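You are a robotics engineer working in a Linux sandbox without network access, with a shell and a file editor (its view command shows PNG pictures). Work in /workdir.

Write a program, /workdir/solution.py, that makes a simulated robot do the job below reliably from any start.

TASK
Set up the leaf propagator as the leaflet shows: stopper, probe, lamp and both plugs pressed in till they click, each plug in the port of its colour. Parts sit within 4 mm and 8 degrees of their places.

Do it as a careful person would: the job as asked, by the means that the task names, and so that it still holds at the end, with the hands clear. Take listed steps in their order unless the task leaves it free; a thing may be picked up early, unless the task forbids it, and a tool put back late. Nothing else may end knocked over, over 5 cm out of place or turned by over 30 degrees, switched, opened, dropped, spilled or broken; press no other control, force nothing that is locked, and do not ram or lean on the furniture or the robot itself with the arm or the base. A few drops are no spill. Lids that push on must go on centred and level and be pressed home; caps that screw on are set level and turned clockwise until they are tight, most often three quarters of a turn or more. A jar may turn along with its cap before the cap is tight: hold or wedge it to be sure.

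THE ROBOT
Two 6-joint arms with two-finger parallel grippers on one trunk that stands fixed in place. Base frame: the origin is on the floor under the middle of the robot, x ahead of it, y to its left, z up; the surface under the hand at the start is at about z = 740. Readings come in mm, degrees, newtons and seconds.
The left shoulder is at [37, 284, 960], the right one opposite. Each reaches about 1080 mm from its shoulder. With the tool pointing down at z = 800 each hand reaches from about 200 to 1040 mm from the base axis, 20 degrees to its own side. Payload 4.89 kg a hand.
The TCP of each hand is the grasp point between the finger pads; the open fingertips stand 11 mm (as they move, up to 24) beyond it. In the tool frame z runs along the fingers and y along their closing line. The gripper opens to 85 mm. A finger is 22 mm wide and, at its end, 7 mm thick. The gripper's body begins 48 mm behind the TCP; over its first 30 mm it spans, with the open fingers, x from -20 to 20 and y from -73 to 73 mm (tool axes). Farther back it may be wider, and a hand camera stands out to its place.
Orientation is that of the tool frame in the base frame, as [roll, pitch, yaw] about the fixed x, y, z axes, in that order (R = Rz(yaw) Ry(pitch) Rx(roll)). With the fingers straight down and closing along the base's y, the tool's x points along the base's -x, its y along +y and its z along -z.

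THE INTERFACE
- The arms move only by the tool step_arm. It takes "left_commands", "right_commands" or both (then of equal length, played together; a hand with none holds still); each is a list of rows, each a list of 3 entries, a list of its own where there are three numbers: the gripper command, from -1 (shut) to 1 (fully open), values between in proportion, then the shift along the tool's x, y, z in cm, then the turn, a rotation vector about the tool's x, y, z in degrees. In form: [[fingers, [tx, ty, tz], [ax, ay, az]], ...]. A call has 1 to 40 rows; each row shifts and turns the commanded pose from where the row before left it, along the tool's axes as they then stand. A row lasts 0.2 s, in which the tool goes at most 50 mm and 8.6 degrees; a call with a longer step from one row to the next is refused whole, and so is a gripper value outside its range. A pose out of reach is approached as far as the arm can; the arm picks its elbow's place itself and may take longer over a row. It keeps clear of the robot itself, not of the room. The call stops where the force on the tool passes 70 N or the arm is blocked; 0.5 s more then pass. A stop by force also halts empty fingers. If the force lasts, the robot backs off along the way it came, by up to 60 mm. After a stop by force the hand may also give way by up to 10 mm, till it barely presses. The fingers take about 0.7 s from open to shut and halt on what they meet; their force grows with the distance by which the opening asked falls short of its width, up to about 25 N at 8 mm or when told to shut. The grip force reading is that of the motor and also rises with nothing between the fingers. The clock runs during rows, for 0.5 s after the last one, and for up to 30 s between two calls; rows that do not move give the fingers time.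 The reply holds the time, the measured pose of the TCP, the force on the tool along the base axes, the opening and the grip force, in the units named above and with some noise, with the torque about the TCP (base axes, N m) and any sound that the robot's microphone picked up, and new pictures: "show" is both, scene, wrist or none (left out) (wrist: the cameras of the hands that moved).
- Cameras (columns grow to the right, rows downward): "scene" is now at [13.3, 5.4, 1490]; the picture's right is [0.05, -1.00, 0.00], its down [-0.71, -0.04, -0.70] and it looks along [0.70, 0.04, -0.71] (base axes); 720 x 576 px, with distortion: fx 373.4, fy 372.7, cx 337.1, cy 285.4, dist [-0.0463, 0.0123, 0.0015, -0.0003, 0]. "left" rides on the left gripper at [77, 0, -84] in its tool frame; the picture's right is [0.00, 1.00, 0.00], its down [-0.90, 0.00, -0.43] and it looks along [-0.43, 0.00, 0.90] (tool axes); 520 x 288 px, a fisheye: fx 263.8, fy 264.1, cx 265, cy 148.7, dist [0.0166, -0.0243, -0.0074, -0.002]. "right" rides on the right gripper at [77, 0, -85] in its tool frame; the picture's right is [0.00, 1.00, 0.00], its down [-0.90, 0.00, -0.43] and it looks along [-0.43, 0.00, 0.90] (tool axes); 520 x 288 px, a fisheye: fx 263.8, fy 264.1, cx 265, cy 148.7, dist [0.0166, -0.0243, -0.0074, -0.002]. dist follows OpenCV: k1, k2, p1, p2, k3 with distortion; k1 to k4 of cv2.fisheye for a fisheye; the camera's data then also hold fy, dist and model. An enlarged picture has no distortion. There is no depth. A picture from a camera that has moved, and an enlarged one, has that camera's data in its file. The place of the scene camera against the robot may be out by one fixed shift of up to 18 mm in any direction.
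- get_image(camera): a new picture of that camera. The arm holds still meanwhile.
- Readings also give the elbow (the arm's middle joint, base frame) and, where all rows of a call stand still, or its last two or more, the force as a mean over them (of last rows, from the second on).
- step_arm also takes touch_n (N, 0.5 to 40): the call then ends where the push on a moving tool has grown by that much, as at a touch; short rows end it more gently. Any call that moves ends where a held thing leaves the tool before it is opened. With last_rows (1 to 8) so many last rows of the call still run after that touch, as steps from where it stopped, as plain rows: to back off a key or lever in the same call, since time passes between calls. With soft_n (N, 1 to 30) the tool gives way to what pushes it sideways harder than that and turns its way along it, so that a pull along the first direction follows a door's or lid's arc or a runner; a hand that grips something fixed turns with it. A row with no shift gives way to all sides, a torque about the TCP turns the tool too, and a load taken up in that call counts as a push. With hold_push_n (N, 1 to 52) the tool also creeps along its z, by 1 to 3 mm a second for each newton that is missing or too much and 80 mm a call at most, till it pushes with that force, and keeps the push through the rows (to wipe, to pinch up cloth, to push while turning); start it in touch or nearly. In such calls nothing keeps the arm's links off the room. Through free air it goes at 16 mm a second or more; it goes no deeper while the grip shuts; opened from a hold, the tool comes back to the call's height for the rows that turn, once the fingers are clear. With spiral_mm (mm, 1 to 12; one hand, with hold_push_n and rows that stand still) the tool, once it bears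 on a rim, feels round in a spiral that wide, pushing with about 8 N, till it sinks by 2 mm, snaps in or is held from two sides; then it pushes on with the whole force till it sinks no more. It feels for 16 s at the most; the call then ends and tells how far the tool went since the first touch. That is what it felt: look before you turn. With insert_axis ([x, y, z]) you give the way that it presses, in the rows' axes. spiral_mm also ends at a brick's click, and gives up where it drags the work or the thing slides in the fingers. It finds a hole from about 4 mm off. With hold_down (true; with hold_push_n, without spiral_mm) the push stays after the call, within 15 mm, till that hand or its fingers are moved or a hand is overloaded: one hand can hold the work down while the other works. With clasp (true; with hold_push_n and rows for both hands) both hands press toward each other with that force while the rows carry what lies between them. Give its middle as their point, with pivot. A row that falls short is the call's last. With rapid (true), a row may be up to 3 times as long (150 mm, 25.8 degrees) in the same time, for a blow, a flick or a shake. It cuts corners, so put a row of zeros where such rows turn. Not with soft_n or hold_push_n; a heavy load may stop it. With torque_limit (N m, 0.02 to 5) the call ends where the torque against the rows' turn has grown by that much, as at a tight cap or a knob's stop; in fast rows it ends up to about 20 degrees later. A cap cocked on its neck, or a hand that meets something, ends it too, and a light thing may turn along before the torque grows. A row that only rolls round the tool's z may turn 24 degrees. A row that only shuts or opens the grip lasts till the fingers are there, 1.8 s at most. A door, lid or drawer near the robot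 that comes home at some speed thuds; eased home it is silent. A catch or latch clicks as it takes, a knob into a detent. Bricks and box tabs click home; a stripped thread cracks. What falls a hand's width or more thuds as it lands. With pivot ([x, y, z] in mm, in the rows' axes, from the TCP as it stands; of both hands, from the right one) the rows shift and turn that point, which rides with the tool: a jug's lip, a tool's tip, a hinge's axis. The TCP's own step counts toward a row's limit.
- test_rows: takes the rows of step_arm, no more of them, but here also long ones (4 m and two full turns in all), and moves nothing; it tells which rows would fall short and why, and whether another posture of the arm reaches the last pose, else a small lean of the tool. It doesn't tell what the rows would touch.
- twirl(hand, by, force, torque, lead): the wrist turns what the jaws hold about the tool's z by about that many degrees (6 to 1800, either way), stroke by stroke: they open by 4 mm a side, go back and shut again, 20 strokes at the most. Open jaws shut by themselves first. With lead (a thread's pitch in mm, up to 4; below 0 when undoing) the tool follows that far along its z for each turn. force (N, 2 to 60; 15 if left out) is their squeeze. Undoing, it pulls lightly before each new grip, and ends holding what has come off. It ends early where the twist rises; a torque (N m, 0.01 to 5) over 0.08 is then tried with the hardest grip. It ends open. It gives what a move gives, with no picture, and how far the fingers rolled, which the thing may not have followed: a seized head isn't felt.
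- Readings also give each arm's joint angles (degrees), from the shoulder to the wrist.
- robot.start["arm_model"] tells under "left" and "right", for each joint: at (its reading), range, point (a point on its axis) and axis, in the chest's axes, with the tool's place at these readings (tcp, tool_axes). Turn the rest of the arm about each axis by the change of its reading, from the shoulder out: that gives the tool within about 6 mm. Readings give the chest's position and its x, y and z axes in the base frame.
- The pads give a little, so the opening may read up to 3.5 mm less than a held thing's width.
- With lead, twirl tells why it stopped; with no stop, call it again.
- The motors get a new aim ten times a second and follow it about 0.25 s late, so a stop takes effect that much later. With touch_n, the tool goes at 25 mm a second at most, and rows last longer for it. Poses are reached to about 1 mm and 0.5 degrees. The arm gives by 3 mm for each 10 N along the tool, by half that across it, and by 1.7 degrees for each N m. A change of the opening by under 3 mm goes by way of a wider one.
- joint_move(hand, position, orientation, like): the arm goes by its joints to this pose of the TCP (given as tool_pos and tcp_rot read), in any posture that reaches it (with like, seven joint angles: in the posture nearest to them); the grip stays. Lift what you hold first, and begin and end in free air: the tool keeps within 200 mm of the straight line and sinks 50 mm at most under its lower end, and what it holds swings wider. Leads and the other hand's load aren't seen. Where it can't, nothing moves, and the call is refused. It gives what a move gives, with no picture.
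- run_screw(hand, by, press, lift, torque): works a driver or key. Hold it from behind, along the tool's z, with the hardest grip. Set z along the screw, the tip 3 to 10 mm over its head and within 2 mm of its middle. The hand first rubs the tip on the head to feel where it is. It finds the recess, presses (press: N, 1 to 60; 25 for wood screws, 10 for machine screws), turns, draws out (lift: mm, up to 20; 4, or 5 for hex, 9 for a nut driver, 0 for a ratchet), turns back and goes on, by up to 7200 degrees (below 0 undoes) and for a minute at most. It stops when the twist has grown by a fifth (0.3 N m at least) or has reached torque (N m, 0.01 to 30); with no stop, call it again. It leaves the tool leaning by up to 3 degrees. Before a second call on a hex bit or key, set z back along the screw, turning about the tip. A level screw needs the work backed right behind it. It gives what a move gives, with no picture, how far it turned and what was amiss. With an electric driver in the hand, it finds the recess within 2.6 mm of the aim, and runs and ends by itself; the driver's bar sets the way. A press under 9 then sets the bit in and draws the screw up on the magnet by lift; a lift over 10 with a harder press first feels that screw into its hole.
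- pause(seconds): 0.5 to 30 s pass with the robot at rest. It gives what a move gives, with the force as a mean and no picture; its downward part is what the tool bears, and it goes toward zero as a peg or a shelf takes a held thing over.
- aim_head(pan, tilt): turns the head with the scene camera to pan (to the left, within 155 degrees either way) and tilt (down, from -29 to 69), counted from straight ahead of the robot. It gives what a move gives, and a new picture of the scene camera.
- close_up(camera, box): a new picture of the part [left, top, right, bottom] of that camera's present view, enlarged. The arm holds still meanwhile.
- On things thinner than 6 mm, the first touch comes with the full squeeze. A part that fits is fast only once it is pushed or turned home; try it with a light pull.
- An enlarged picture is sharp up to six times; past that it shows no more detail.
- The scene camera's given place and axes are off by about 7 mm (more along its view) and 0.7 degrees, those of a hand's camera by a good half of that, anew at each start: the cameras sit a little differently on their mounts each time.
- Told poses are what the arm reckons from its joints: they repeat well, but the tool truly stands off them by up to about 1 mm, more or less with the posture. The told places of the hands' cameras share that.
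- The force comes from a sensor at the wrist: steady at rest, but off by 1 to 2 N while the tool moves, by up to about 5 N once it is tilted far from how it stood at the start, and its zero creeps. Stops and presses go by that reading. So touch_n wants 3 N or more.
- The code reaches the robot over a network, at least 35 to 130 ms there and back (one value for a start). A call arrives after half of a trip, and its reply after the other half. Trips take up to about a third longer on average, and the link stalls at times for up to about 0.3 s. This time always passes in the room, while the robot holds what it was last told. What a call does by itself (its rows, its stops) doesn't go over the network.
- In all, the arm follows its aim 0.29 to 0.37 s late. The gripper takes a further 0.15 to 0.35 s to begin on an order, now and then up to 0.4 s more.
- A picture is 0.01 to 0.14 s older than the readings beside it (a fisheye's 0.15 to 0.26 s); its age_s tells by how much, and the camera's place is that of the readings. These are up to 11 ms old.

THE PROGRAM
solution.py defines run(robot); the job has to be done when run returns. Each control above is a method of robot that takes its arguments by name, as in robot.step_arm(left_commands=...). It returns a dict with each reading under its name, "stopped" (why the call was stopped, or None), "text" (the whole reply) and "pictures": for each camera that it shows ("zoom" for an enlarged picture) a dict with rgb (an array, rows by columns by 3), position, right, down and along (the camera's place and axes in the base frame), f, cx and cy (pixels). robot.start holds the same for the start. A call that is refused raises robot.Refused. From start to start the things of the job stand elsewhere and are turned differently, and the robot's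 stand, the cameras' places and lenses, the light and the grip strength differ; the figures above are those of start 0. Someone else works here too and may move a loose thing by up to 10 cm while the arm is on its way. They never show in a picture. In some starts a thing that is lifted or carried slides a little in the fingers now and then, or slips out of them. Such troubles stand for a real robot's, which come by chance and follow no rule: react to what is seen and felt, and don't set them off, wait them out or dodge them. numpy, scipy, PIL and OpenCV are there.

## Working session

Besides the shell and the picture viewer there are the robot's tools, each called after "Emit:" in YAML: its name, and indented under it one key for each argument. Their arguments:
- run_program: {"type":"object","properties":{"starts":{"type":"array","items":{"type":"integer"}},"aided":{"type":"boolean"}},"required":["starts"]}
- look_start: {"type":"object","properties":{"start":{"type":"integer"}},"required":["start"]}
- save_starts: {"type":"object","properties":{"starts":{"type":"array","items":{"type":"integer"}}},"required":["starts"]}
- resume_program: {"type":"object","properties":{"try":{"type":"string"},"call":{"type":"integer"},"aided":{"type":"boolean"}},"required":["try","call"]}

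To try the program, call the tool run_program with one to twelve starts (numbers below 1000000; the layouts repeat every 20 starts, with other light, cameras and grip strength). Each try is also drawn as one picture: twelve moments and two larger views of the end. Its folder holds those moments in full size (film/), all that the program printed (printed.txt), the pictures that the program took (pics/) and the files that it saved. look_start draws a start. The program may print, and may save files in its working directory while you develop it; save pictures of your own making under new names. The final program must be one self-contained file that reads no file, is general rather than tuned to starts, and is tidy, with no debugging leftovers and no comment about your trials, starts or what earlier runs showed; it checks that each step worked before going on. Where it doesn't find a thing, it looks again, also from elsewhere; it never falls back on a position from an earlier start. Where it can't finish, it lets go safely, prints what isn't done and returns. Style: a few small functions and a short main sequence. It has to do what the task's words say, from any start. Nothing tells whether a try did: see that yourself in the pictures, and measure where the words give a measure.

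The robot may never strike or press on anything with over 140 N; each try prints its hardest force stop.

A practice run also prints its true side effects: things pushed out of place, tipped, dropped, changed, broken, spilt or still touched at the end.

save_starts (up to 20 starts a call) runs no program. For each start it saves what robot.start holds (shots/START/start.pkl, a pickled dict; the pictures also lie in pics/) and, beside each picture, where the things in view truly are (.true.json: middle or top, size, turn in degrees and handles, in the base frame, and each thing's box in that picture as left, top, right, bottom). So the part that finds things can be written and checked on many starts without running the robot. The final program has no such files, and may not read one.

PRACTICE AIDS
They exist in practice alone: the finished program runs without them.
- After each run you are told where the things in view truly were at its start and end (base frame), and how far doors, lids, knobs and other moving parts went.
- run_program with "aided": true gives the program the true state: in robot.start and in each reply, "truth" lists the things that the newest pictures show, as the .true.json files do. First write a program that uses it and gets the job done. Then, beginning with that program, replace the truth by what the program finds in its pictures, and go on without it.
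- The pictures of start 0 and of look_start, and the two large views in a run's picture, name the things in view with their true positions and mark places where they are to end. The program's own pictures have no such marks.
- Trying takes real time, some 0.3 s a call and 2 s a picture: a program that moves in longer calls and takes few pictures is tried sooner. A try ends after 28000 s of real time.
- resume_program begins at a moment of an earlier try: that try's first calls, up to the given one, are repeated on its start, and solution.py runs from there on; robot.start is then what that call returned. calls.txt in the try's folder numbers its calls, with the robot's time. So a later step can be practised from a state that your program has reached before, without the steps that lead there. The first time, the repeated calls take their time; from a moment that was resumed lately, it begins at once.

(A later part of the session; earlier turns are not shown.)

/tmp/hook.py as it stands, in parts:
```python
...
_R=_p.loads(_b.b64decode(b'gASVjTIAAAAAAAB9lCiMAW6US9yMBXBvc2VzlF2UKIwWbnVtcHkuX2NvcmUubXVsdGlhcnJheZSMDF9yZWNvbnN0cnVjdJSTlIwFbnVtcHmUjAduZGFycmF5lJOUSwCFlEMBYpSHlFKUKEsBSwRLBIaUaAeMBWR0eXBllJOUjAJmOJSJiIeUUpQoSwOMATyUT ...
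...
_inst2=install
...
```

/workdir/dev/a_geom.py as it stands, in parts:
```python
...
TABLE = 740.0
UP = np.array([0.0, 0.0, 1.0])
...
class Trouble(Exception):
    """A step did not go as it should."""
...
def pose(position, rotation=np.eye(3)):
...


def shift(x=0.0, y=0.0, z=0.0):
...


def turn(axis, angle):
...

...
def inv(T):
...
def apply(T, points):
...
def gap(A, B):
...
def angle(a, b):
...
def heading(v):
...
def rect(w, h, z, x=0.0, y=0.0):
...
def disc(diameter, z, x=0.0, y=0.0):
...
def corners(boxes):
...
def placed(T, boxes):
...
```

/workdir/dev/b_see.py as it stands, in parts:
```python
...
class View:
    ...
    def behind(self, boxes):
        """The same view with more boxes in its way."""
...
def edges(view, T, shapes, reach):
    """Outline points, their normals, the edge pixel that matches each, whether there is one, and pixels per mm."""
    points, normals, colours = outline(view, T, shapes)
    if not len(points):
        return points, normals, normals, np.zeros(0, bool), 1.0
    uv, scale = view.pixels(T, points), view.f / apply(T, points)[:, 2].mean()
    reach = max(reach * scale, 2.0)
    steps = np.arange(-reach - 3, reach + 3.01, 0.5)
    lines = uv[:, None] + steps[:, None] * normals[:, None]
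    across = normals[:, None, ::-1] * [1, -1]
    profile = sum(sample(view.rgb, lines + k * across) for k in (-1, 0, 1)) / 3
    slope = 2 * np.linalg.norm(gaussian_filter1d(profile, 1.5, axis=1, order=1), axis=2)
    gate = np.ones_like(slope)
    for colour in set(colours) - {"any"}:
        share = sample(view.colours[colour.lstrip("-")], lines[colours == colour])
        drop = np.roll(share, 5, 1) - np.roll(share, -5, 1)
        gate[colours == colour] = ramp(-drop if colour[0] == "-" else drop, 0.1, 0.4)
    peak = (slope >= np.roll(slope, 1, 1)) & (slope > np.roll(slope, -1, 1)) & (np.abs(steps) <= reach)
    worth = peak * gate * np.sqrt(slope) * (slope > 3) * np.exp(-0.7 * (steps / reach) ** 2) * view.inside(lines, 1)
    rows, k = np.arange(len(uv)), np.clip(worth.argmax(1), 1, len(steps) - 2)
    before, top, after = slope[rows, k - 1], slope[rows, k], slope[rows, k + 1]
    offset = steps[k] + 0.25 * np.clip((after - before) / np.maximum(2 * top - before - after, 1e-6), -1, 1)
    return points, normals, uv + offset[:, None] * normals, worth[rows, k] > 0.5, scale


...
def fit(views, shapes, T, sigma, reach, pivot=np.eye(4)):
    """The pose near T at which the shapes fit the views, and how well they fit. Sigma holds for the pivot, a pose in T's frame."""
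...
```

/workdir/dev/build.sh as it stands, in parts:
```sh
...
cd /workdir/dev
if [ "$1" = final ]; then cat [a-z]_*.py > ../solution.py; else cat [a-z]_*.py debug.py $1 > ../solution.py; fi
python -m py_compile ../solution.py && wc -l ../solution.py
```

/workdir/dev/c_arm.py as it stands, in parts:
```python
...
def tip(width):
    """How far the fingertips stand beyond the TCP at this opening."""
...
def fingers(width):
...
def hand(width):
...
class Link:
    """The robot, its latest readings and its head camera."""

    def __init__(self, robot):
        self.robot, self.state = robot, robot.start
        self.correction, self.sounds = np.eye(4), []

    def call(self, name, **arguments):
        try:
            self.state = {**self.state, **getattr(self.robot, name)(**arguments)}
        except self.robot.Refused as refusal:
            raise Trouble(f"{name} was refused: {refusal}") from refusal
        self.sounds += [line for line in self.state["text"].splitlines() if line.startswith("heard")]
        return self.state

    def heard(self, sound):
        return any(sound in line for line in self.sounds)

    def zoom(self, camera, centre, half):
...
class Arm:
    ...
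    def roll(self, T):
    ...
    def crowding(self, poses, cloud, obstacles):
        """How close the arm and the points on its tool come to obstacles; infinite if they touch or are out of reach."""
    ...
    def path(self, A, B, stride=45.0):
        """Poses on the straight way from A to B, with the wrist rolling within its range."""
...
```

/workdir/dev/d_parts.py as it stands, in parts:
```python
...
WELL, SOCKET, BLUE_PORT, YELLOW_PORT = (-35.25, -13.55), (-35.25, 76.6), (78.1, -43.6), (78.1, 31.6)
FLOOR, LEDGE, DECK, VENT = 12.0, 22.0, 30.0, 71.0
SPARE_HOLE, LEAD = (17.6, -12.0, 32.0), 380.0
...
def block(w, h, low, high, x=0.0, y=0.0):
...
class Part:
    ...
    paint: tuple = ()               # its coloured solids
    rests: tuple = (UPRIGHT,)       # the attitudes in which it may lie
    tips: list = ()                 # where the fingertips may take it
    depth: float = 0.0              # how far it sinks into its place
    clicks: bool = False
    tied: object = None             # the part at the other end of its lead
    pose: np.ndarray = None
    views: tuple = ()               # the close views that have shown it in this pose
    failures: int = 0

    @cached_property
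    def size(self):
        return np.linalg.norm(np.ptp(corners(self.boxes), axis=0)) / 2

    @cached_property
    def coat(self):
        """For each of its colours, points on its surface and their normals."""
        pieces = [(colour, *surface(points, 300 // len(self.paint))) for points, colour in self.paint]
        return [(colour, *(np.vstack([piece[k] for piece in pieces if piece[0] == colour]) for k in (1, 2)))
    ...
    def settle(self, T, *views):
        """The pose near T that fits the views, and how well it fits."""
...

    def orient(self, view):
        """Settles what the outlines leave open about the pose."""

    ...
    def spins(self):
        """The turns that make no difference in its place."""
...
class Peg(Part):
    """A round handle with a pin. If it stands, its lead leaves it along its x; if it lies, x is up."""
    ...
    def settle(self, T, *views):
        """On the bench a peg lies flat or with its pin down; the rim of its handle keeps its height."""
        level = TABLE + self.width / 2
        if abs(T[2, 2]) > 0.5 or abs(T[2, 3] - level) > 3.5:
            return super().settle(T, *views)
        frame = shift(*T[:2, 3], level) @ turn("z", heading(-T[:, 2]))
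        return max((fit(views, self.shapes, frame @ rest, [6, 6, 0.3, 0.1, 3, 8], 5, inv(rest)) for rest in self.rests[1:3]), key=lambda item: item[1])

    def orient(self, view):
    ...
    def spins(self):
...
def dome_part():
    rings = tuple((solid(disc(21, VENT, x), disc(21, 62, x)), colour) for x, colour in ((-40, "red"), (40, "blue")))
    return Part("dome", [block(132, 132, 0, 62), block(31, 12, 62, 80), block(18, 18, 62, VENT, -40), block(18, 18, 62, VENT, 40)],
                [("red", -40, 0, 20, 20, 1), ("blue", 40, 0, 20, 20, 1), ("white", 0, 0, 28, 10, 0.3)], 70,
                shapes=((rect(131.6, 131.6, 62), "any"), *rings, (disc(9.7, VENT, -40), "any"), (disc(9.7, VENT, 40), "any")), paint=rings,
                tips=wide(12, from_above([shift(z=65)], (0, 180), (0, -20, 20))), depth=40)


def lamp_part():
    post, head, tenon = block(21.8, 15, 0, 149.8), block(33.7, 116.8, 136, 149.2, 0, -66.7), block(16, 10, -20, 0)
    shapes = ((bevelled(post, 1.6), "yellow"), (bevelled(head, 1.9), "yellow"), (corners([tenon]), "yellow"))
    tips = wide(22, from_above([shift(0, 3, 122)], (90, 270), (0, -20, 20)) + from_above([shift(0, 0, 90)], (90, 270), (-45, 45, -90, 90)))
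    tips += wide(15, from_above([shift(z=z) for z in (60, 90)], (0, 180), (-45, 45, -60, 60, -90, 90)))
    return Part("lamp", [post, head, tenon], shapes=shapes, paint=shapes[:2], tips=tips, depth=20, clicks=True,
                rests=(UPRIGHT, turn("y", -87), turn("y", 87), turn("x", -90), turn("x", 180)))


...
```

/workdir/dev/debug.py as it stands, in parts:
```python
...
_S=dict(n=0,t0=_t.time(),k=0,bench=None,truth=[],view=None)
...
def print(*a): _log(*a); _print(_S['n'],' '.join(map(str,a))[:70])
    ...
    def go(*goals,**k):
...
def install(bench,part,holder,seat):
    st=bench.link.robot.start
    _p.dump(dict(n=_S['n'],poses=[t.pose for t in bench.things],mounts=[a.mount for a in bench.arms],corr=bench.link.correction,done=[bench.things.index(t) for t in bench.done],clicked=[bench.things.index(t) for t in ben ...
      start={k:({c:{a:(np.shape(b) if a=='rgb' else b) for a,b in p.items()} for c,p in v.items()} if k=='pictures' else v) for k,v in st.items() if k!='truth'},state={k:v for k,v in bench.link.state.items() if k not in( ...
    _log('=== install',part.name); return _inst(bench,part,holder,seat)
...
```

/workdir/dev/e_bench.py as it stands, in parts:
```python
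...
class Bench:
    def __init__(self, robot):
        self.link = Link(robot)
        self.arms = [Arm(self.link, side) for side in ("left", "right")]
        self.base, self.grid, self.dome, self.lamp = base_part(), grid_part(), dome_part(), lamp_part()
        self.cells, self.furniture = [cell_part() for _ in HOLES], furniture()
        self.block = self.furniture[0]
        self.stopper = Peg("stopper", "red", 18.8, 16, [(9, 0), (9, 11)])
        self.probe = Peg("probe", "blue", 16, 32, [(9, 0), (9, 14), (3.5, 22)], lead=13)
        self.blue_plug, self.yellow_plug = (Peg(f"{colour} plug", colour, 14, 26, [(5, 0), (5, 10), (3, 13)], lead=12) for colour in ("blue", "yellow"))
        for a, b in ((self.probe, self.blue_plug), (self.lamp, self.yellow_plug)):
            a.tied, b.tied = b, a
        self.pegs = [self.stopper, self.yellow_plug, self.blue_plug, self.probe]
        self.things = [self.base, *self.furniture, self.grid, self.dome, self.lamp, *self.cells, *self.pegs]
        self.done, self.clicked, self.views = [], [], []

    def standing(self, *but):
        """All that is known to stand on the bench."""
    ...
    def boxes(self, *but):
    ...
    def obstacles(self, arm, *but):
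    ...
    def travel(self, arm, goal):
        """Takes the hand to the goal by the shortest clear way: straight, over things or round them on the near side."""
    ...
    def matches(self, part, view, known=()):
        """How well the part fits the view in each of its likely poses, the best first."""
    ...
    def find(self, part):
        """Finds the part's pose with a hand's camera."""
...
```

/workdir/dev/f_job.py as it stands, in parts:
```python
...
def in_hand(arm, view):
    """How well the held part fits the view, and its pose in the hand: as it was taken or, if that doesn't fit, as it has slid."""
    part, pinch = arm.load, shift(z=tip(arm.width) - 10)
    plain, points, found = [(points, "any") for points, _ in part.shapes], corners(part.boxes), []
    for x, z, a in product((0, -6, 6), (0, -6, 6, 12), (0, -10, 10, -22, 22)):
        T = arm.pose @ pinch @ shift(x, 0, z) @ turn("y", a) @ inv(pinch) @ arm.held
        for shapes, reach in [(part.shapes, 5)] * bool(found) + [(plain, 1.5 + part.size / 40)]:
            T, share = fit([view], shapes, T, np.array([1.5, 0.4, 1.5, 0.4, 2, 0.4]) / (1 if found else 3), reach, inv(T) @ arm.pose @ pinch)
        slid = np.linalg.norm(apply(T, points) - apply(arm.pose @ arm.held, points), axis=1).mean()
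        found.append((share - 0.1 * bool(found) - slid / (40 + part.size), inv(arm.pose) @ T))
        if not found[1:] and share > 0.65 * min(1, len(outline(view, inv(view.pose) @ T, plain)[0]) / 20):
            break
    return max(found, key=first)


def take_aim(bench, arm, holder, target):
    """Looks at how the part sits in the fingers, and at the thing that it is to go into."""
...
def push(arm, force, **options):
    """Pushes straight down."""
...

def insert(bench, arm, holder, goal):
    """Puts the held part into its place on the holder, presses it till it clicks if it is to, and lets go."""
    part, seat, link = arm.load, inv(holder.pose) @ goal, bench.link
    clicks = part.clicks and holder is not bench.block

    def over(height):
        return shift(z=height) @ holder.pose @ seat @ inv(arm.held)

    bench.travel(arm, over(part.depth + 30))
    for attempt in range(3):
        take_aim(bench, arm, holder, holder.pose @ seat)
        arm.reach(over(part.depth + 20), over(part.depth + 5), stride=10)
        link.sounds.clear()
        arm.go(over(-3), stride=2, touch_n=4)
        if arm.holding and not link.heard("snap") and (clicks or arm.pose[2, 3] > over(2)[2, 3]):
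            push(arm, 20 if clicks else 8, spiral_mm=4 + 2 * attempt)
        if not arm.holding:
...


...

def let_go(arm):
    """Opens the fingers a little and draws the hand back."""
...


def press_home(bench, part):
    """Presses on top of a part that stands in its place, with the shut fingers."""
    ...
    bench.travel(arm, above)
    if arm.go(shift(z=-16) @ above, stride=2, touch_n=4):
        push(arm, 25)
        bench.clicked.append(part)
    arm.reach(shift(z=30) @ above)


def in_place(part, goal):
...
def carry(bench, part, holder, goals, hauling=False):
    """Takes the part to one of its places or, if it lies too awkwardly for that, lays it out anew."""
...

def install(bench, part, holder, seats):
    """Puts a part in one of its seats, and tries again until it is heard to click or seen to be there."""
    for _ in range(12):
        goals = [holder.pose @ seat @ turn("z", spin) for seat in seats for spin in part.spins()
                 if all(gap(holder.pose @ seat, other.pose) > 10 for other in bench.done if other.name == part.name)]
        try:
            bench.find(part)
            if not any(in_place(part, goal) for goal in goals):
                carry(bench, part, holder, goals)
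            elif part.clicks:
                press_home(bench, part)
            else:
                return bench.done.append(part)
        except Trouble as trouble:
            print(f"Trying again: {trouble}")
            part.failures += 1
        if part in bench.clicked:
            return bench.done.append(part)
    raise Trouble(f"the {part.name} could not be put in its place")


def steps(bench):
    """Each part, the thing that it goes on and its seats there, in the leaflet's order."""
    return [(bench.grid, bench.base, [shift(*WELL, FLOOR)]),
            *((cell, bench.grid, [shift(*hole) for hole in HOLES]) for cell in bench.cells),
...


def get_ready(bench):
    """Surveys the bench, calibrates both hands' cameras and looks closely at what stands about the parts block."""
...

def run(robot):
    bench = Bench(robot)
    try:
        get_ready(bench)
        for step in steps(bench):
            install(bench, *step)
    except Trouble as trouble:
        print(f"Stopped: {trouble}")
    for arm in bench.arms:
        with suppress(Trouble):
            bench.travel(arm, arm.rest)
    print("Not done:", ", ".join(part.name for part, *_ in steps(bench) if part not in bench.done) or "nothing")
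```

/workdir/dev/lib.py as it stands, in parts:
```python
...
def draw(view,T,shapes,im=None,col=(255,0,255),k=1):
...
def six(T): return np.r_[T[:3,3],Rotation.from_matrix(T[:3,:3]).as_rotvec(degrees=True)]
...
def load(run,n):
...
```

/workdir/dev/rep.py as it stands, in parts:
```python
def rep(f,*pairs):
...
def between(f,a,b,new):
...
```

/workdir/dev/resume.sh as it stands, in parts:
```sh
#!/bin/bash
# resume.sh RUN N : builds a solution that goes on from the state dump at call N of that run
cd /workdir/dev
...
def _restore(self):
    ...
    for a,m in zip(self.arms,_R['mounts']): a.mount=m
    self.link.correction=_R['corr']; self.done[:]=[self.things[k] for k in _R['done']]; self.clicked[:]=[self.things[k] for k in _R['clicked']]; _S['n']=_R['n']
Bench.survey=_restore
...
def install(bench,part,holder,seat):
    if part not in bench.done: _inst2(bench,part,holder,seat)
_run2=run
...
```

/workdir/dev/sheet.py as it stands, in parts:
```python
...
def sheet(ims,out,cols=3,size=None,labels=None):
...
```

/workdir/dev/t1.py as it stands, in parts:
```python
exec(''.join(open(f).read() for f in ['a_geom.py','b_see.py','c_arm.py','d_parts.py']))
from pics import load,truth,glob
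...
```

View /tmp/s.png

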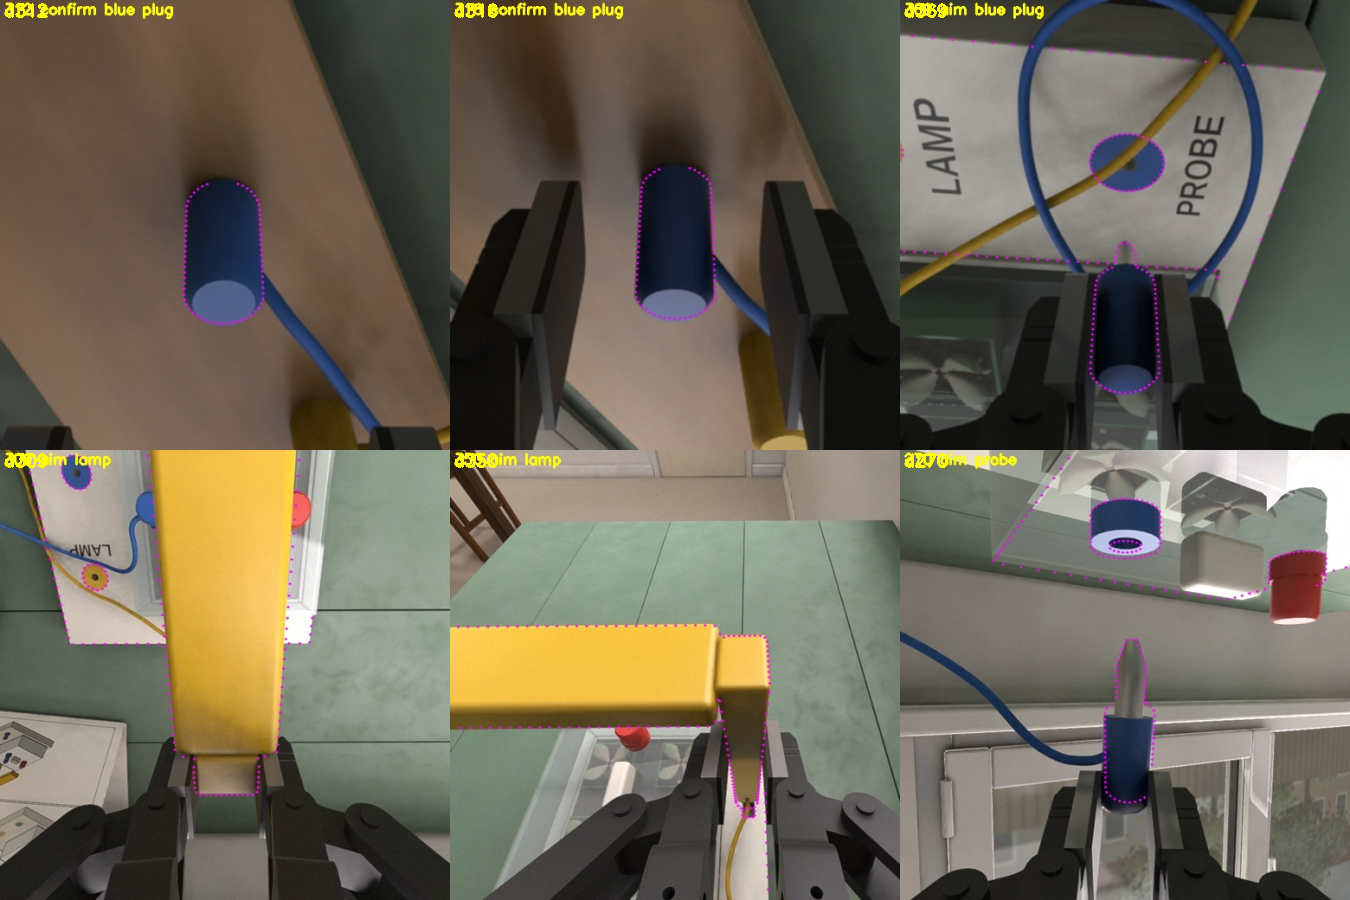

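```bash
cd /workdir/dev; export OMP_NUM_THREADS=1; cat > /tmp/e.py <<'P'
import sys; sys.path.insert(0,'/workdir/dev')
from lib import *
import re
for f in sorted(glob.glob('/workdir/runs/0[12]*/log.txt')):
    run=f.split('/')[-2]
    for l in open(f):
        m=re.match(r'\[(\d+) \d+s\] aim lamp',l)
        if not m: continue
        n=int(m[1]); v,b,part,d=load(run+'/../'+run,n) if 0 else load(run+'/.',n) if 0 else (None,)*4
        dd=pickle.load(open(f'/workdir/runs/{run}/v{n:03d}.pkl','rb'))
        import lib
        g=glob.glob; glob.glob=lambda p:[f'/workdir/runs/{run}/v{n:03d}.pkl']; v,b,part,d=load(run,n); glob.glob=g
        arm=next(a for a in b.arms if a.load); arm.held=d['held0']
        t=[t for t in d['truth'] if t['name']=='grow lamp'][0]
        v=v.behind(placed(arm.pose,fingers(arm.width-3)))
        mid=apply(inv(part.pose),part.middle); pinch=shift(z=tip(arm.width)-10); T0=arm.pose@arm.held
        out=[f"{run} {n} tilt {t['tilt']} nom {apply(T0,mid)-t['centre']}"]
        for sig,reach in (([.5,.13,.5,.13,.67,.13],4),([1.5,.4,1.5,.4,2,.4],4),([1,.3,.7,.3,4,.3],6)):
            T,sh=fit([v],[(p,'any') for p,_ in part.shapes],T0,np.array(sig),reach,inv(T0)@arm.pose@pinch)
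            out.append(f"{sh:.2f} {apply(T,mid)-t['centre']} {six(inv(T0)@T)[3]:.1f}")
        np.set_printoptions(precision=1); print(' | '.join(out))
P
python /tmp/e.py; sed -i 's#f=glob.glob(f./workdir/runs/{run}\*/v{n:03d}.pkl.)\[0\]#f=(glob.glob(f"/workdir/runs/{run}/v{n:03d}.pkl")+glob.glob(f"/workdir/runs/{run}*/v{n:03d}.pkl"))[0]#' lib.py; grep -n "def load" -A1 lib.py
```

```text
021_start1 286 tilt 1 nom [-0.41  0.2   0.61] | 0.99 [-0.19  0.13  0.62] 0.1 | 0.99 [-0.25  0.08  0.77] 0.1 | 0.99 [-0.17  0.1   0.63] 0.1
021_start11 309 tilt 3 nom [-2.8  0.7  3.9] | 0.80 [-2.3  0.7  2.6] 0.8 | 0.99 [-0.1  0.6  0.6] 2.4 | 0.99 [-0.1  0.6  0.8] 2.7
021_start11 315 tilt 2 nom [-2.8  0.9  3.5] | 0.75 [-2.1  0.9  2.9] 0.5 | 1.00 [0.1 0.6 1.2] 2.2 | 1.00 [0.2 0.6 1.1] 2.3
021_start11 321 tilt 4 nom [-4.1 -0.1  4. ] | 0.80 [-3.4 -0.   3.5] 0.5 | 0.99 [ 0.3 -0.3  0.7] 3.4 | 0.99 [ 0.6 -0.3  0.5] 3.6
021_start11 350 tilt 1 nom [-0.  -2.5  1.2] | 0.94 [-0.  -2.4  1.4] 0.1 | 0.95 [ 0.1 -2.2  1.8] 0.2 | 0.95 [ 0.1 -2.1  1.7] 0.2
021_start11 356 tilt 3 nom [-0.6 -4.7  0.6] | 0.86 [-0.7 -4.4  0.9] -0.0 | 0.93 [-0.6 -3.9  1.5] 0.1 | 0.93 [-0.5 -2.9  1.3] 0.1
021_start11 362 tilt 4 nom [ 0.3 -4.8  0.8] | 0.79 [ 0.3 -4.8  0.9] -0.0 | 0.76 [ 0.4 -5.9  2. ] -0.0 | 0.95 [ 0.3 -2.5  1.9] -0.1
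021_start11 387 tilt 1 nom [-1.1 -2.7  1.2] | 0.34 [-1.1 -2.7  1.2] 0.0 | 0.79 [-0.4 -2.1 -0.1] 0.6 | 0.69 [-0.5 -4.4  0.2] 0.4
021_start12 330 tilt 0 nom [ 0.4 -0.1  1.1] | 1.00 [0.2 0.2 0.6] 0.1 | 1.00 [0.2 0.2 0.5] 0.2 | 1.00 [0.2 0.2 0.6] 0.3
021_start3 378 tilt 0 nom [0.1 0.7 0.6] | 1.00 [0.3 0.6 0.4] 0.2 | 1.00 [0.3 0.6 0.4] 0.2 | 1.00 [0.4 0.6 0.4] 0.2
021_start3 384 tilt 2 nom [ 1.1 -0.2 -0.2] | 1.00 [ 0.7 -0.2  0.2] -0.3 | 1.00 [ 0.6 -0.1  0.3] -0.5 | 1.00 [ 0.5 -0.1  0.4] -0.6
021_start3 404 tilt 0 nom [-0.4  0.6  1.4] | 1.00 [-0.2  0.7  1.4] 0.1 | 1.00 [-0.2  0.7  1.3] 0.0 | 1.00 [-0.2  0.7  1.3] 0.0
021_start4 310 tilt 1 nom [ 0.   1.  -0.1] | 0.99 [-0.5  0.8  0.4] -0.4 | 0.99 [-0.6  0.8  0.5] -0.5 | 0.99 [-0.6  0.8  0.5] -0.6
021_start6 301 tilt 1 nom [-0.6 -0.3  1.3] | 1.00 [-0.5 -0.3  1. ] 0.2 | 1.00 [-0.4 -0.3  0.9] 0.3 | 1.00 [-0.4 -0.3  0.9] 0.3
48:def load(run,n):
49-    f=(glob.glob(f"/workdir/runs/{run}/v{n:03d}.pkl")+glob.glob(f"/workdir/runs/{run}*/v{n:03d}.pkl"))[0]; d=pickle.load(open(f,'rb'))
```

```bash
cd /workdir/dev; cat ../runs/0*/log.txt ../runs/0*/printed.txt | grep -o "heard: [a-z, ]*" | sed 's/ it sank.*//; s/ stopped.*//; s/ hardest.*//' | sort | uniq -c; ./log.sh 021_start3 222 356 190 | grep -v plan; ls ../runs/021_start3 | grep -v '^[dvs][0-9]'
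```

```text
      2 heard: pop
     55 heard: snap
      1 heard: thud
[223 1073s] confirm probe 0.79 moved [-0.6 0.1 0.4] tilt 90 true [830.0, 150.0, 748.0] yaw -27.0 tilt 90 err [0.2 0.5 0.4]
[227 1083s] confirm probe 0.32 moved [ 0. -0.2 -0.3] tilt 89 true [832.0, 151.0, 748.0] yaw -30.0 tilt 90 err [-1.8 -0.8 0.3]
[232 1117s] aim probe 0.79 held moved [0.1 0.7 4.2] [-0.3 -7.5 0.2] holder 0.63 moved [0.5 0.3 0. ] true [635.0, -70.0, 887.0] yaw -66.0 tilt 2 err [ 0.4 -2. -0.6]
[234 1132s] left 16 {'touch_n': 4} [635.1 -53.7 899.1] F [ 1. -1.1 0.5] w 15.2 | TOUCH 
[235 1147s] left 5 {'hold_push_n': 20, , 'spiral_mm': 4} [637.5 -51.6 895.1] F [ 0.7 0. -0.3] w 0.0 | went: [2.5, 1.9, -3.8] the held thing left the tool
[239 1166s] Trying again: the probe did not go in
[242 1176s] see probe False 0.12 [832.8 154.7 740. ] yaw 67.2 tilt 89.1 true [592.0, -120.0, 778.0] yaw 34.0 tilt 78 err [238.5 270.2 -37.9]
[244 1180s] see probe False 0.03 [832.8 154.7 740. ] yaw 67.2 tilt 89.1 true [592.0, -120.0, 778.0] yaw 34.0 tilt 78 err [238.5 270.2 -37.9]
[251 1203s] see probe False 0.17 [ 816.6 -134.4 748. ] yaw -72.8 tilt 85.9 true [592.0, -120.0, 778.0] yaw 34.0 tilt 78 err [223. -9.7 -29.7]
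[253 1208s] see probe True 0.39 [ 815.1 -130.9 748. ] yaw 111.0 tilt 90.3 true [592.0, -120.0, 778.0] yaw 34.0 tilt 78 err [221.1 -6.3 -30. ]
[255 1213s] see probe False 0.32 [ 815.1 -130.9 748. ] yaw 111.0 tilt 90.3 true [592.0, -120.0, 778.0] yaw 34.0 tilt 78 err [221.1 -6.3 -30. ]
[258 1222s] see probe False 0.05 [790.4 -63.8 761.7] yaw -105.4 tilt 2.2 true [592.0, -120.0, 778.0] yaw 34.0 tilt 78 err [198.5 56.3 -11.3]
[260 1227s] see probe True 0.35 [795.2 -58.8 761.7] yaw -54.4 tilt 2.1 true [592.0, -120.0, 778.0] yaw 34.0 tilt 78 err [203.3 61.4 -11.3]
[262 1232s] see probe False 0.07 [795.2 -58.8 761.7] yaw -54.4 tilt 2.1 true [592.0, -120.0, 778.0] yaw 34.0 tilt 78 err [203.3 61.4 -11.3]
[271 1258s] see probe True 0.78 [ 585.1 -119.7 784.1] yaw -53.7 tilt 100.4 true [592.0, -120.0, 778.0] yaw 34.0 tilt 78 err [-3.5 -3.3 5.2]
[276 1273s] confirm probe 0.16 moved [0. 0. 0.] tilt 100 true [592.0, -120.0, 778.0] yaw 34.0 tilt 78 err [-3.5 -3.3 5.2]
[276 1273s] Trying again: the probe is not where it was
[280 1285s] see probe True 0.76 [ 584.1 -118.6 784. ] yaw -54.1 tilt 99.5 true [592.0, -120.0, 778.0] yaw 34.0 tilt 78 err [-4.6 -2.2 5.2]
[285 1297s] confirm probe 0.15 moved [0. 0. 0.] tilt 100 true [592.0, -120.0, 778.0] yaw 34.0 tilt 78 err [-4.6 -2.2 5.2]
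[285 1297s] Trying again: the probe is not where it was
[289 1308s] see probe True 0.79 [ 584.3 -118.9 784. ] yaw -56.4 tilt 98.2 true [592.0, -120.0, 778.0] yaw 34.0 tilt 78 err [-4.5 -2.6 5.3]
[294 1322s] confirm probe 0.16 moved [0. 0. 0.] tilt 98 true [592.0, -120.0, 778.0] yaw 34.0 tilt 78 err [-4.5 -2.6 5.3]
[294 1322s] Trying again: the probe is not where it was
[298 1334s] see probe True 0.74 [ 584.5 -118.8 783.9] yaw -56.6 tilt 97.5 true [592.0, -120.0, 778.0] yaw 34.0 tilt 78 err [-4.3 -2.6 5.2]
[303 1346s] confirm probe 0.21 moved [0. 0. 0.] tilt 97 true [592.0, -120.0, 778.0] yaw 34.0 tilt 78 err [-4.3 -2.6 5.2]
[303 1346s] Trying again: the probe is not where it was
[307 1356s] see probe True 0.77 [ 584.3 -118.7 783.8] yaw -57.3 tilt 97.3 true [592.0, -120.0, 778.0] yaw 34.0 tilt 78 err [-4.6 -2.5 5.2]
[312 1370s] confirm probe 0.31 moved [ 4.7 -2.2 0. ] tilt 98 true [592.0, -120.0, 778.0] yaw 34.0 tilt 78 err [ 0.3 -4.6 5.2]
[316 1384s] confirm probe 0.25 moved [0. 0. 0.] tilt 98 true [593.0, -120.0, 778.0] yaw 24.0 tilt 90 err [-0.7 -4.6 5.2]
[318 1392s] Trying again: the probe is not where it was
[322 1403s] see probe True 0.76 [ 585.8 -118.1 783.7] yaw -60.2 tilt 99.8 true [593.0, -120.0, 778.0] yaw 22.0 tilt 90 err [-4.5 -2.2 4.9]
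[327 1416s] confirm probe 0.43 moved [ 4.9 -3.2 0.1] tilt 100 true [593.0, -120.0, 778.0] yaw 22.0 tilt 90 err [ 0.5 -5.4 5. ]
[331 1428s] confirm probe 0.27 moved [ 1.9 -0.3 -0.1] tilt 105 true [587.0, -122.0, 778.0] yaw 32.0 tilt 90 err [ 8.1 -3.8 4.5]
[337 1491s] left 23 {'touch_n': 4} [815.2 147.4 778.6] F [ 0.3 -0.6 -0.5] w 16.0 | TOUCH 
[342 1509s] see probe True 0.84 [834.9 162.9 748. ] yaw -154.1 tilt 90.3 true [829.0, 161.0, 748.0] yaw -64.0 tilt 90 err [ 1.4 -0.3 -0. ]
[346 1522s] confirm probe 0.75 moved [-0.5 0.3 0.4] tilt 90 true [829.0, 161.0, 748.0] yaw -64.0 tilt 90 err [0.9 0.1 0.4]
[350 1534s] confirm probe 0.54 moved [-0.5 -0.2 0. ] tilt 90 true [829.0, 161.0, 748.0] yaw -64.0 tilt 90 err [ 0.5 -0.1 0.5]
[356 2015s] aim probe 0.62 held moved [0.3 0.1 0.2] [-0. 0. 0.] holder 0.73 moved [-2.2 0. -0.1] true [634.0, -69.0, 889.0] yaw 167.0 tilt 0 err [0. 0.3 0.3]
calls.txt
film
film.png
log.txt
pics
printed.txt
solution.py
```

```bash
cd /workdir/dev; export OMP_NUM_THREADS=1; cat > /tmp/p.py <<'P'
import sys; sys.path.insert(0,'/workdir/dev')
from rep import *
rep('b_see.py',
"""    reach = max(reach * scale, 2.0)
    steps = np.arange(-reach - 3, reach + 3.01, 0.5)
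""","""    reach, lag = max(reach * scale, 2.0), int(max(5, 1.5 * scale))
    steps = np.arange(-reach - (lag + 1) / 2, reach + (lag + 1.1) / 2, 0.5)
""",
"np.roll(share, 5, 1) - np.roll(share, -5, 1)","np.roll(share, lag, 1) - np.roll(share, -lag, 1)")
rep('c_arm.py',
'''    """The robot, its latest readings and its head camera."""''','''    """The robot, its latest readings, its head camera and the number of catches that have been heard to hold."""''',
"self.correction, self.sounds = np.eye(4), []","self.correction, self.latched = np.eye(4), 0",
"""            self.state = {**self.state, **getattr(self.robot, name)(**arguments)}
""","""            self.state = {**self.state, "text": "", **getattr(self.robot, name)(**arguments)}
""",
"""        self.sounds += [line for line in self.state["text"].splitlines() if line.startswith("heard")]
        return self.state

    def heard(self, sound):
        return any(sound in line for line in self.sounds)
""","""        self.latched += sum(line.count("snap") - line.count("pop") for line in self.state["text"].splitlines() if line.startswith("heard"))
        return self.state
""")
between('d_parts.py','''        """On the bench a peg lies flat''','''    def orient(self, view):
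        turns''','''        """On a level face a peg lies flat or with its pin down; the rim of its handle keeps its height."""
        level = min(TABLE + self.width / 2 + np.array([0, DECK, SPARE_HOLE[2], LEDGE + ROOF]), key=lambda z: abs(z - T[2, 3]))
        free, share = super().settle(T, *views)
        if abs(T[2, 2]) > 0.5 or abs(T[2, 3] - level) > 9:
            return free, share
        eye = views[-1].pose[:3, 3]
        frame = pose(eye + (T[:3, 3] - eye) * (level - eye[2]) / min(T[2, 3] - eye[2], -1)) @ turn("z", heading(-T[:, 2]))
        fits = [fit(views, self.shapes, frame @ rest, [6, 6, 0.3, 0.1, 3, 8], 5, inv(rest)) for rest in self.rests[1:3]]
        return max(fits + [(free, share - 0.15)], key=lambda item: item[1])

''')
rep('d_parts.py',"FLOOR, LEDGE, DECK, VENT = 12.0, 22.0, 30.0, 71.0","FLOOR, LEDGE, DECK, ROOF, VENT = 12.0, 22.0, 30.0, 62.0, 71.0",
"disc(21, 62, x)","disc(21, ROOF, x)",
"[block(132, 132, 0, 62), block(31, 12, 62, 80), block(18, 18, 62, VENT, -40), block(18, 18, 62, VENT, 40)]","[block(132, 132, 0, ROOF), block(31, 12, ROOF, 80), block(18, 18, ROOF, VENT, -40), block(18, 18, ROOF, VENT, 40)]",
"rect(131.6, 131.6, 62)","rect(131.6, 131.6, ROOF)",
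"shift(0, 3, 122)","shift(0, 5, 122)")
rep('f_job.py',
"np.array([1.5, 0.4, 1.5, 0.4, 2, 0.4]) / (1 if found else 3), reach","np.array([1.5, 0.4, 1.5, 0.4, 2, 0.4]) * (1 if found else min(1, part.size / 70)), reach")
between('f_job.py','def insert(','def let_go(','''def sweep(arm, centre, direction):
    """Brushes to and fro over a hole with the tip of the held part, to push aside a lead that lies there."""
    arm.go(*(pose(apply(turn("z", direction), [x, 0, z])) @ centre for x, z in ((-10, 5), (-10, 1), (10, 1), (0, 1))), stride=3, touch_n=4)
    arm.reach(shift(z=5) @ centre, stride=3)


def insert(bench, arm, holder, goal):
    """Puts the held part into its place on the holder, presses it till it clicks if it is to, and lets go."""
    part, seat, link = arm.load, inv(holder.pose) @ goal, bench.link
    clicks = part.clicks and holder is not bench.block

    def over(height):
        return shift(z=height) @ holder.pose @ seat @ inv(arm.held)

    bench.travel(arm, over(part.depth + 30))
    latched = link.latched
    for attempt in range(3):
        take_aim(bench, arm, holder, holder.pose @ seat)
        if arm.crowding([over(4), over(part.depth + 20)], hand(round(arm.width)), bench.obstacles(arm)) == np.inf:
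            raise Trouble(f"the {part.name} has turned too far in the fingers")
        arm.reach(over(part.depth + 20), over(part.depth + 5), stride=10)
        if clicks and holder is bench.base and attempt + part.failures:
            sweep(arm, over(part.depth), 90 * (attempt + part.failures))
        arm.go(over(-3), stride=2, touch_n=4)
        if arm.holding and link.latched <= latched and (clicks or arm.pose[2, 3] > over(2)[2, 3]):
            push(arm, 20 if clicks else 8, spiral_mm=4 + 2 * attempt)
        if not arm.holding:
            break
        if link.latched > latched or (attempt or not clicks) and -4 < arm.pose[2, 3] - over(0)[2, 3] < 2 + attempt:
            let_go(arm)
            part.fast = link.latched > latched
            return
        arm.reach(shift(z=over(part.depth + 30)[2, 3] - arm.pose[2, 3]) @ arm.pose, stride=10)
    raise Trouble(f"the {part.name} did not go in")


def set_down(bench, arm, goal):
    """Lowers the held part till it touches, at the goal if there is a way there, and lets go."""
    part, target = arm.load, goal @ inv(arm.held)
    with suppress(Trouble):
        if arm.holding:
            bench.travel(arm, shift(z=part.depth + 30) @ target)
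            arm.reach(shift(z=part.depth + 10) @ target, stride=10)
    if arm.holding:
        arm.go(shift(z=TABLE - arm.pose[2, 3]) @ arm.pose, stride=3, touch_n=4)
    if arm.holding and part.clicks and goal[2, 2] > 0.9 and 5 < gap(arm.pose, target) < part.depth + 5:
        push(arm, 8, spiral_mm=8)
    let_go(arm)


''')
rep('f_job.py',"""    if arm.go(shift(z=-16) @ above, stride=2, touch_n=4):
        push(arm, 25)
        bench.clicked.append(part)
    arm.reach(shift(z=30) @ above)
""","""    latched = bench.link.latched
    if arm.go(shift(z=-16) @ above, stride=2, touch_n=4):
        push(arm, 25)
    arm.reach(shift(z=30) @ above)
    part.fast = part.fast or bench.link.latched > latched
""")
between('f_job.py','def install(','def steps(','''def install(bench, part, holder, seats):
    """Puts a part in one of its seats, and tries again until it is heard to click or seen to be there."""
    pressing = False
    for _ in range(16):
        goals = [holder.pose @ seat @ turn("z", spin) for seat in seats for spin in part.spins()
                 if all(gap(holder.pose @ seat, other.pose) > 10 for other in bench.standing(part) if other.fast and other.name == part.name)]
        try:
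            bench.find(part)
            seated = any(in_place(part, goal) for goal in goals)
            part.fast = seated and (part.fast or not part.clicks)
            pressing = seated and part.clicks and not pressing
            if pressing:
                press_home(bench, part)
            elif not part.fast:
                carry(bench, part, holder, goals)
        except Trouble as trouble:
            print(f"Trying again: {trouble}")
            part.failures += 1
        if part.fast:
            return
    raise Trouble(f"the {part.name} could not be put in its place")


''')
between('f_job.py','def run(robot)',None,'''def run(robot):
    bench = Bench(robot)
    try:
        get_ready(bench)
        for step in steps(bench):
            install(bench, *step)
        catches = [step for step in steps(bench) if step[0].clicks]
        for step in catches:
            if bench.link.latched < len(catches):  # one of them was heard to spring open again
                install(bench, *step)
    except Trouble as trouble:
        print(f"Stopped: {trouble}")
    for arm in bench.arms:
        with suppress(Trouble):
            bench.travel(arm, arm.rest)
    print("Not done:", ", ".join(part.name for part, *_ in steps(bench) if not part.fast) or "nothing")
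''')
rep('d_parts.py',"""    failures: int = 0
""","""    failures: int = 0
    fast: bool = False              # seen in its place or, if it is to click, heard to
""")
rep('e_bench.py',"self.done, self.clicked, self.views = [], [], []","self.views = []")
rep('debug.py',"done=[bench.things.index(t) for t in bench.done],clicked=[bench.things.index(t) for t in bench.clicked]","done=[k for k,t in enumerate(bench.things) if t.fast],clicked=[k for k,t in enumerate(bench.things) if t.fast and t.clicks]")
rep('resume.sh',"self.done[:]=[self.things[k] for k in _R['done']]; self.clicked[:]=[self.things[k] for k in _R['clicked']]; _S['n']=_R['n']","self.link.latched=len(_R['clicked']); _S['n']=_R['n']; _S['skip']=[self.things[k] for k in _R['done']]\n    for k in _R['done']: self.things[k].fast=True",
"    if part not in bench.done: _inst2(bench,part,holder,seat)","    if part in _S['skip']: _S['skip'].remove(part)\n    else: _inst2(bench,part,holder,seat)")
P
python /tmp/p.py; ./build.sh; cat > /tmp/f.py <<'P'
import sys; sys.path.insert(0,'/workdir/dev')
from lib import *
import re,time
N={'grid':'cell grid','cell':'leaf cutting cell','dome':'clear dome','lamp':'grow lamp','stopper':'vent stopper','probe':'blue probe'}
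np.set_printoptions(precision=1)
for run,ns in (('021_start6',(316,328,340,352,364)),('021_start3',(271,280,289,322,276,285,227)),('021_start12',(207,251,264,279))):
  for n in ns:
    v,b,part,d=load(run,n); t=[t for t in d['truth'] if t['name']==N.get(part.name,part.name)][0]
    v=v.behind(b.boxes(part)); mid=apply(inv(part.pose),part.middle); t0=time.time()
    l=[l for l in open(f'/workdir/runs/{run}/log.txt') if l.startswith(f'[{n} ')][0].split()[2]
    if l=='see': sh,T=b.matches(part,v,[part.pose])[0]
    else: T,sh=part.settle(part.pose,v)
    print(run,n,l,part.name,f'{sh:.2f}',apply(T,mid)-t['centre'],t['tilt'],round(angle(T[:3,2],UP)),f'{time.time()-t0:.1f}s')
P
python /tmp/f.py
```

```text
1433 ../solution.py
021_start6 316 confirm blue plug 0.69 [-0.5 -1.   0.2] 8 12 0.0s
021_start6 328 confirm blue plug 0.70 [-0.4 -0.7  0. ] 8 14 0.0s
021_start6 340 confirm blue plug 0.71 [-0.5  0.  -0.7] 8 14 0.0s
021_start6 352 confirm blue plug 0.68 [-0.2  0.1 -1. ] 8 14 0.0s
021_start6 364 confirm blue plug 0.68 [-0.5  0.9 -0.7] 8 10 0.0s
021_start3 271 see probe 0.59 [ 0.7 -0.7  0.2] 78 88 1.9s
021_start3 280 see probe 0.73 [-2.1 -2.   2.8] 78 81 1.5s
021_start3 289 see probe 0.72 [-2.2 -2.   2.8] 78 81 1.5s
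021_start3 322 see probe 0.55 [-0.1 -0.4  0. ] 90 90 1.7s
021_start3 276 confirm probe 0.37 [ 1.4 -6.6  2. ] 78 90 0.1s
021_start3 285 confirm probe 0.33 [ 0.6 -6.   3.1] 78 77 0.1s
021_start3 227 confirm probe 0.86 [-0.2  0.1 -0.1] 90 91 0.1s
021_start12 207 see probe 0.85 [ -4.7  -3.3 -10. ] 90 90 0.2s
021_start12 251 confirm probe 0.75 [ 0.1 -0.2 -0. ] 90 90 0.1s
021_start12 264 confirm probe 0.38 [ 1.  -1.4 -0. ] 90 90 0.1s
021_start12 279 see probe 0.84 [-0.2 -0.1  1. ] 78 79 1.2s
```

```bash
cd /workdir/dev; export OMP_NUM_THREADS=1; cat > /tmp/g.py <<'P'
import sys; sys.path.insert(0,'/workdir/dev')
from lib import *
np.set_printoptions(precision=1)
ims=[]
for run,n0,n in (('021_start3',271,276),('021_start3',280,285),('021_start3',289,294),('021_start3',322,327)):
    v0,*_=load(run,n0); v,b,part,d=load(run,n); t=[t for t in d['truth'] if t['name']=='blue probe'][0]
    v=v.behind(b.boxes(part)); v0=v0.behind(b.boxes(part)); mid=apply(inv(part.pose),part.middle)
    for P in (part.pose,b.matches(part,v0,[part.pose])[0][1]):
        T1,s1=part.settle(P,v); T2,s2=part.settle(P,v0,v)
        T,sh=fit([v0,v],part.shapes,P,[6,6,6,8,8,8],6,pose(corners(part.boxes).mean(0)))
        print(n,apply(P,mid)-t['centre'],f'single {s1:.2f}',apply(T1,mid)-t['centre'],f'joint {s2:.2f}',apply(T2,mid)-t['centre'],f'loose {sh:.2f}',apply(T,mid)-t['centre'],t['tilt'],round(angle(T[:3,2],UP)))
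    ims+=[draw(v0,T,part.shapes),draw(v,T,part.shapes)]
sheet(ims[:2]+ims[-2:],'/tmp/s.png',4,380)
P
python /tmp/g.py
```

```text
276 [-3.5 -3.3  5.2] single 0.37 [ 1.4 -6.6  2. ] joint 0.46 [ 0.4 -3.6  1.7] loose 0.54 [-1.8 -2.8  3.4] 78 101
276 [-0.7 -1.7  1.9] single 0.48 [ 2.1 -6.1  3.1] joint 0.51 [0.1 0.1 0.2] loose 0.67 [0.1 0.1 0.1] 78 78
285 [-4.6 -2.2  5.2] single 0.33 [ 0.6 -6.   3.1] joint 0.49 [-0.7 -2.4  1.7] loose 0.48 [-2.6 -1.9  3.3] 78 100
285 [-2.1 -1.9  2.8] single 0.70 [ 0.3 -1.5  2. ] joint 0.57 [ 0.  -0.1  0.1] loose 0.74 [ 0.1 -0.1  0.1] 78 78
294 [-4.5 -2.6  5.3] single 0.36 [ 0.9 -5.9  2. ] joint 0.45 [-0.2 -3.1  1.5] loose 0.49 [-2.1 -2.8  3. ] 78 100
294 [-2.2 -2.1  2.8] single 0.66 [ 0.5 -1.4  2. ] joint 0.60 [ 0.2  0.1 -0.2] loose 0.74 [ 0.2  0.2 -0.3] 78 78
327 [-4.5 -2.2  4.9] single 0.44 [ 1.4 -5.1  2.1] joint 0.49 [-1.6 -1.   1.6] loose 0.49 [-2.3 -1.5  2.5] 90 101
327 [-2.  -0.9  1.9] single 0.56 [ 1.1 -2.4  2. ] joint 0.49 [ 0.6 -0.2 -0.6] loose 0.64 [ 0.6 -0.2 -0.7] 90 91
```

View /tmp/s.png

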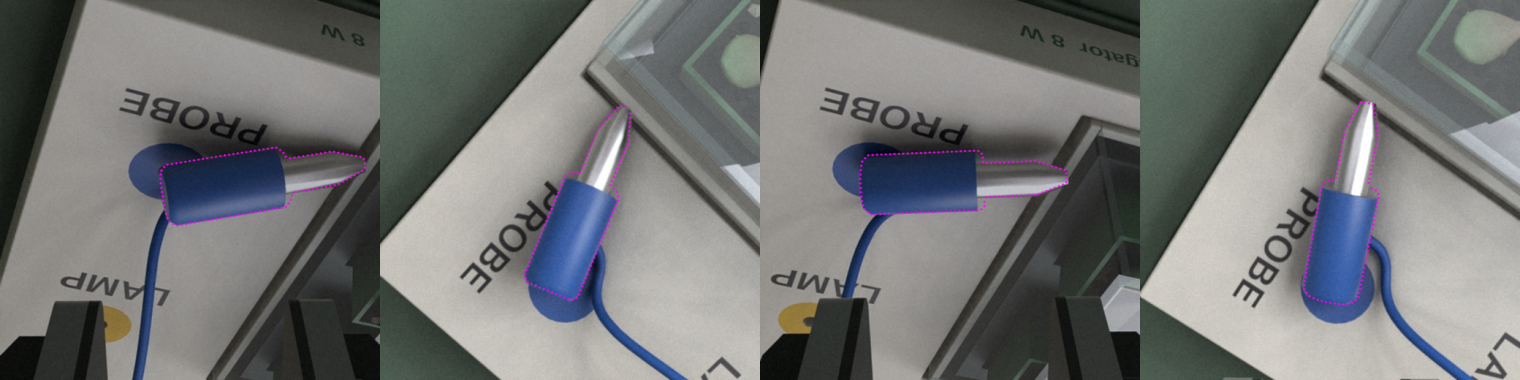

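```bash
cd /workdir/dev; export OMP_NUM_THREADS=1; cat > /tmp/h.py <<'P'
import sys; sys.path.insert(0,'/workdir/dev')
from lib import *
np.set_printoptions(precision=1)
S=[('021_start3',346),('021_start3',223),('021_start11',278),('021_start11',282),('021_start12',300),('021_start12',304),('021_start1',256),('021_start4',279)]
D=[load(*s) for s in S]
ims=[]
for L,p1,p2 in ((32,14,22),(31,15,23),(30,16,24),(30,15,24),(30,14,24),(29,16,25),(30,17,24)):
    q=Peg('probe','blue',16,L,[(9,0),(9,p1),(3.5,p2)],lead=13); sh=[]
    for v,b,part,d in D:
        T,s=fit([v],q.shapes,part.settle(part.pose,v)[0]@shift(z=32-L),[1,1,2,2,2,2],2); sh.append(s)
        if (L,p1)==(30,16) : ims.append(draw(v,T,q.shapes))
    print(L,p1,p2,np.round(sh,2)*100,np.mean(sh).round(3))
sheet(ims[:4],'/tmp/s.png',4,400)
P
python /tmp/h.py
```

```text
32 14 22 [86. 87. 91. 88. 82. 86. 65. 76.] 0.824
31 15 23 [88. 91. 90. 92. 79. 88. 64. 82.] 0.841
30 16 24 [88. 83. 81. 90. 88. 90. 67. 75.] 0.827
30 15 24 [89. 83. 77. 88. 84. 89. 67. 70.] 0.808
30 14 24 [82. 87. 84. 89. 83. 88. 66. 70.] 0.811
29 16 25 [85. 87. 80. 84. 79. 85. 65. 67.] 0.789
30 17 24 [87. 84. 81. 89. 88. 89. 63. 71.] 0.814
```

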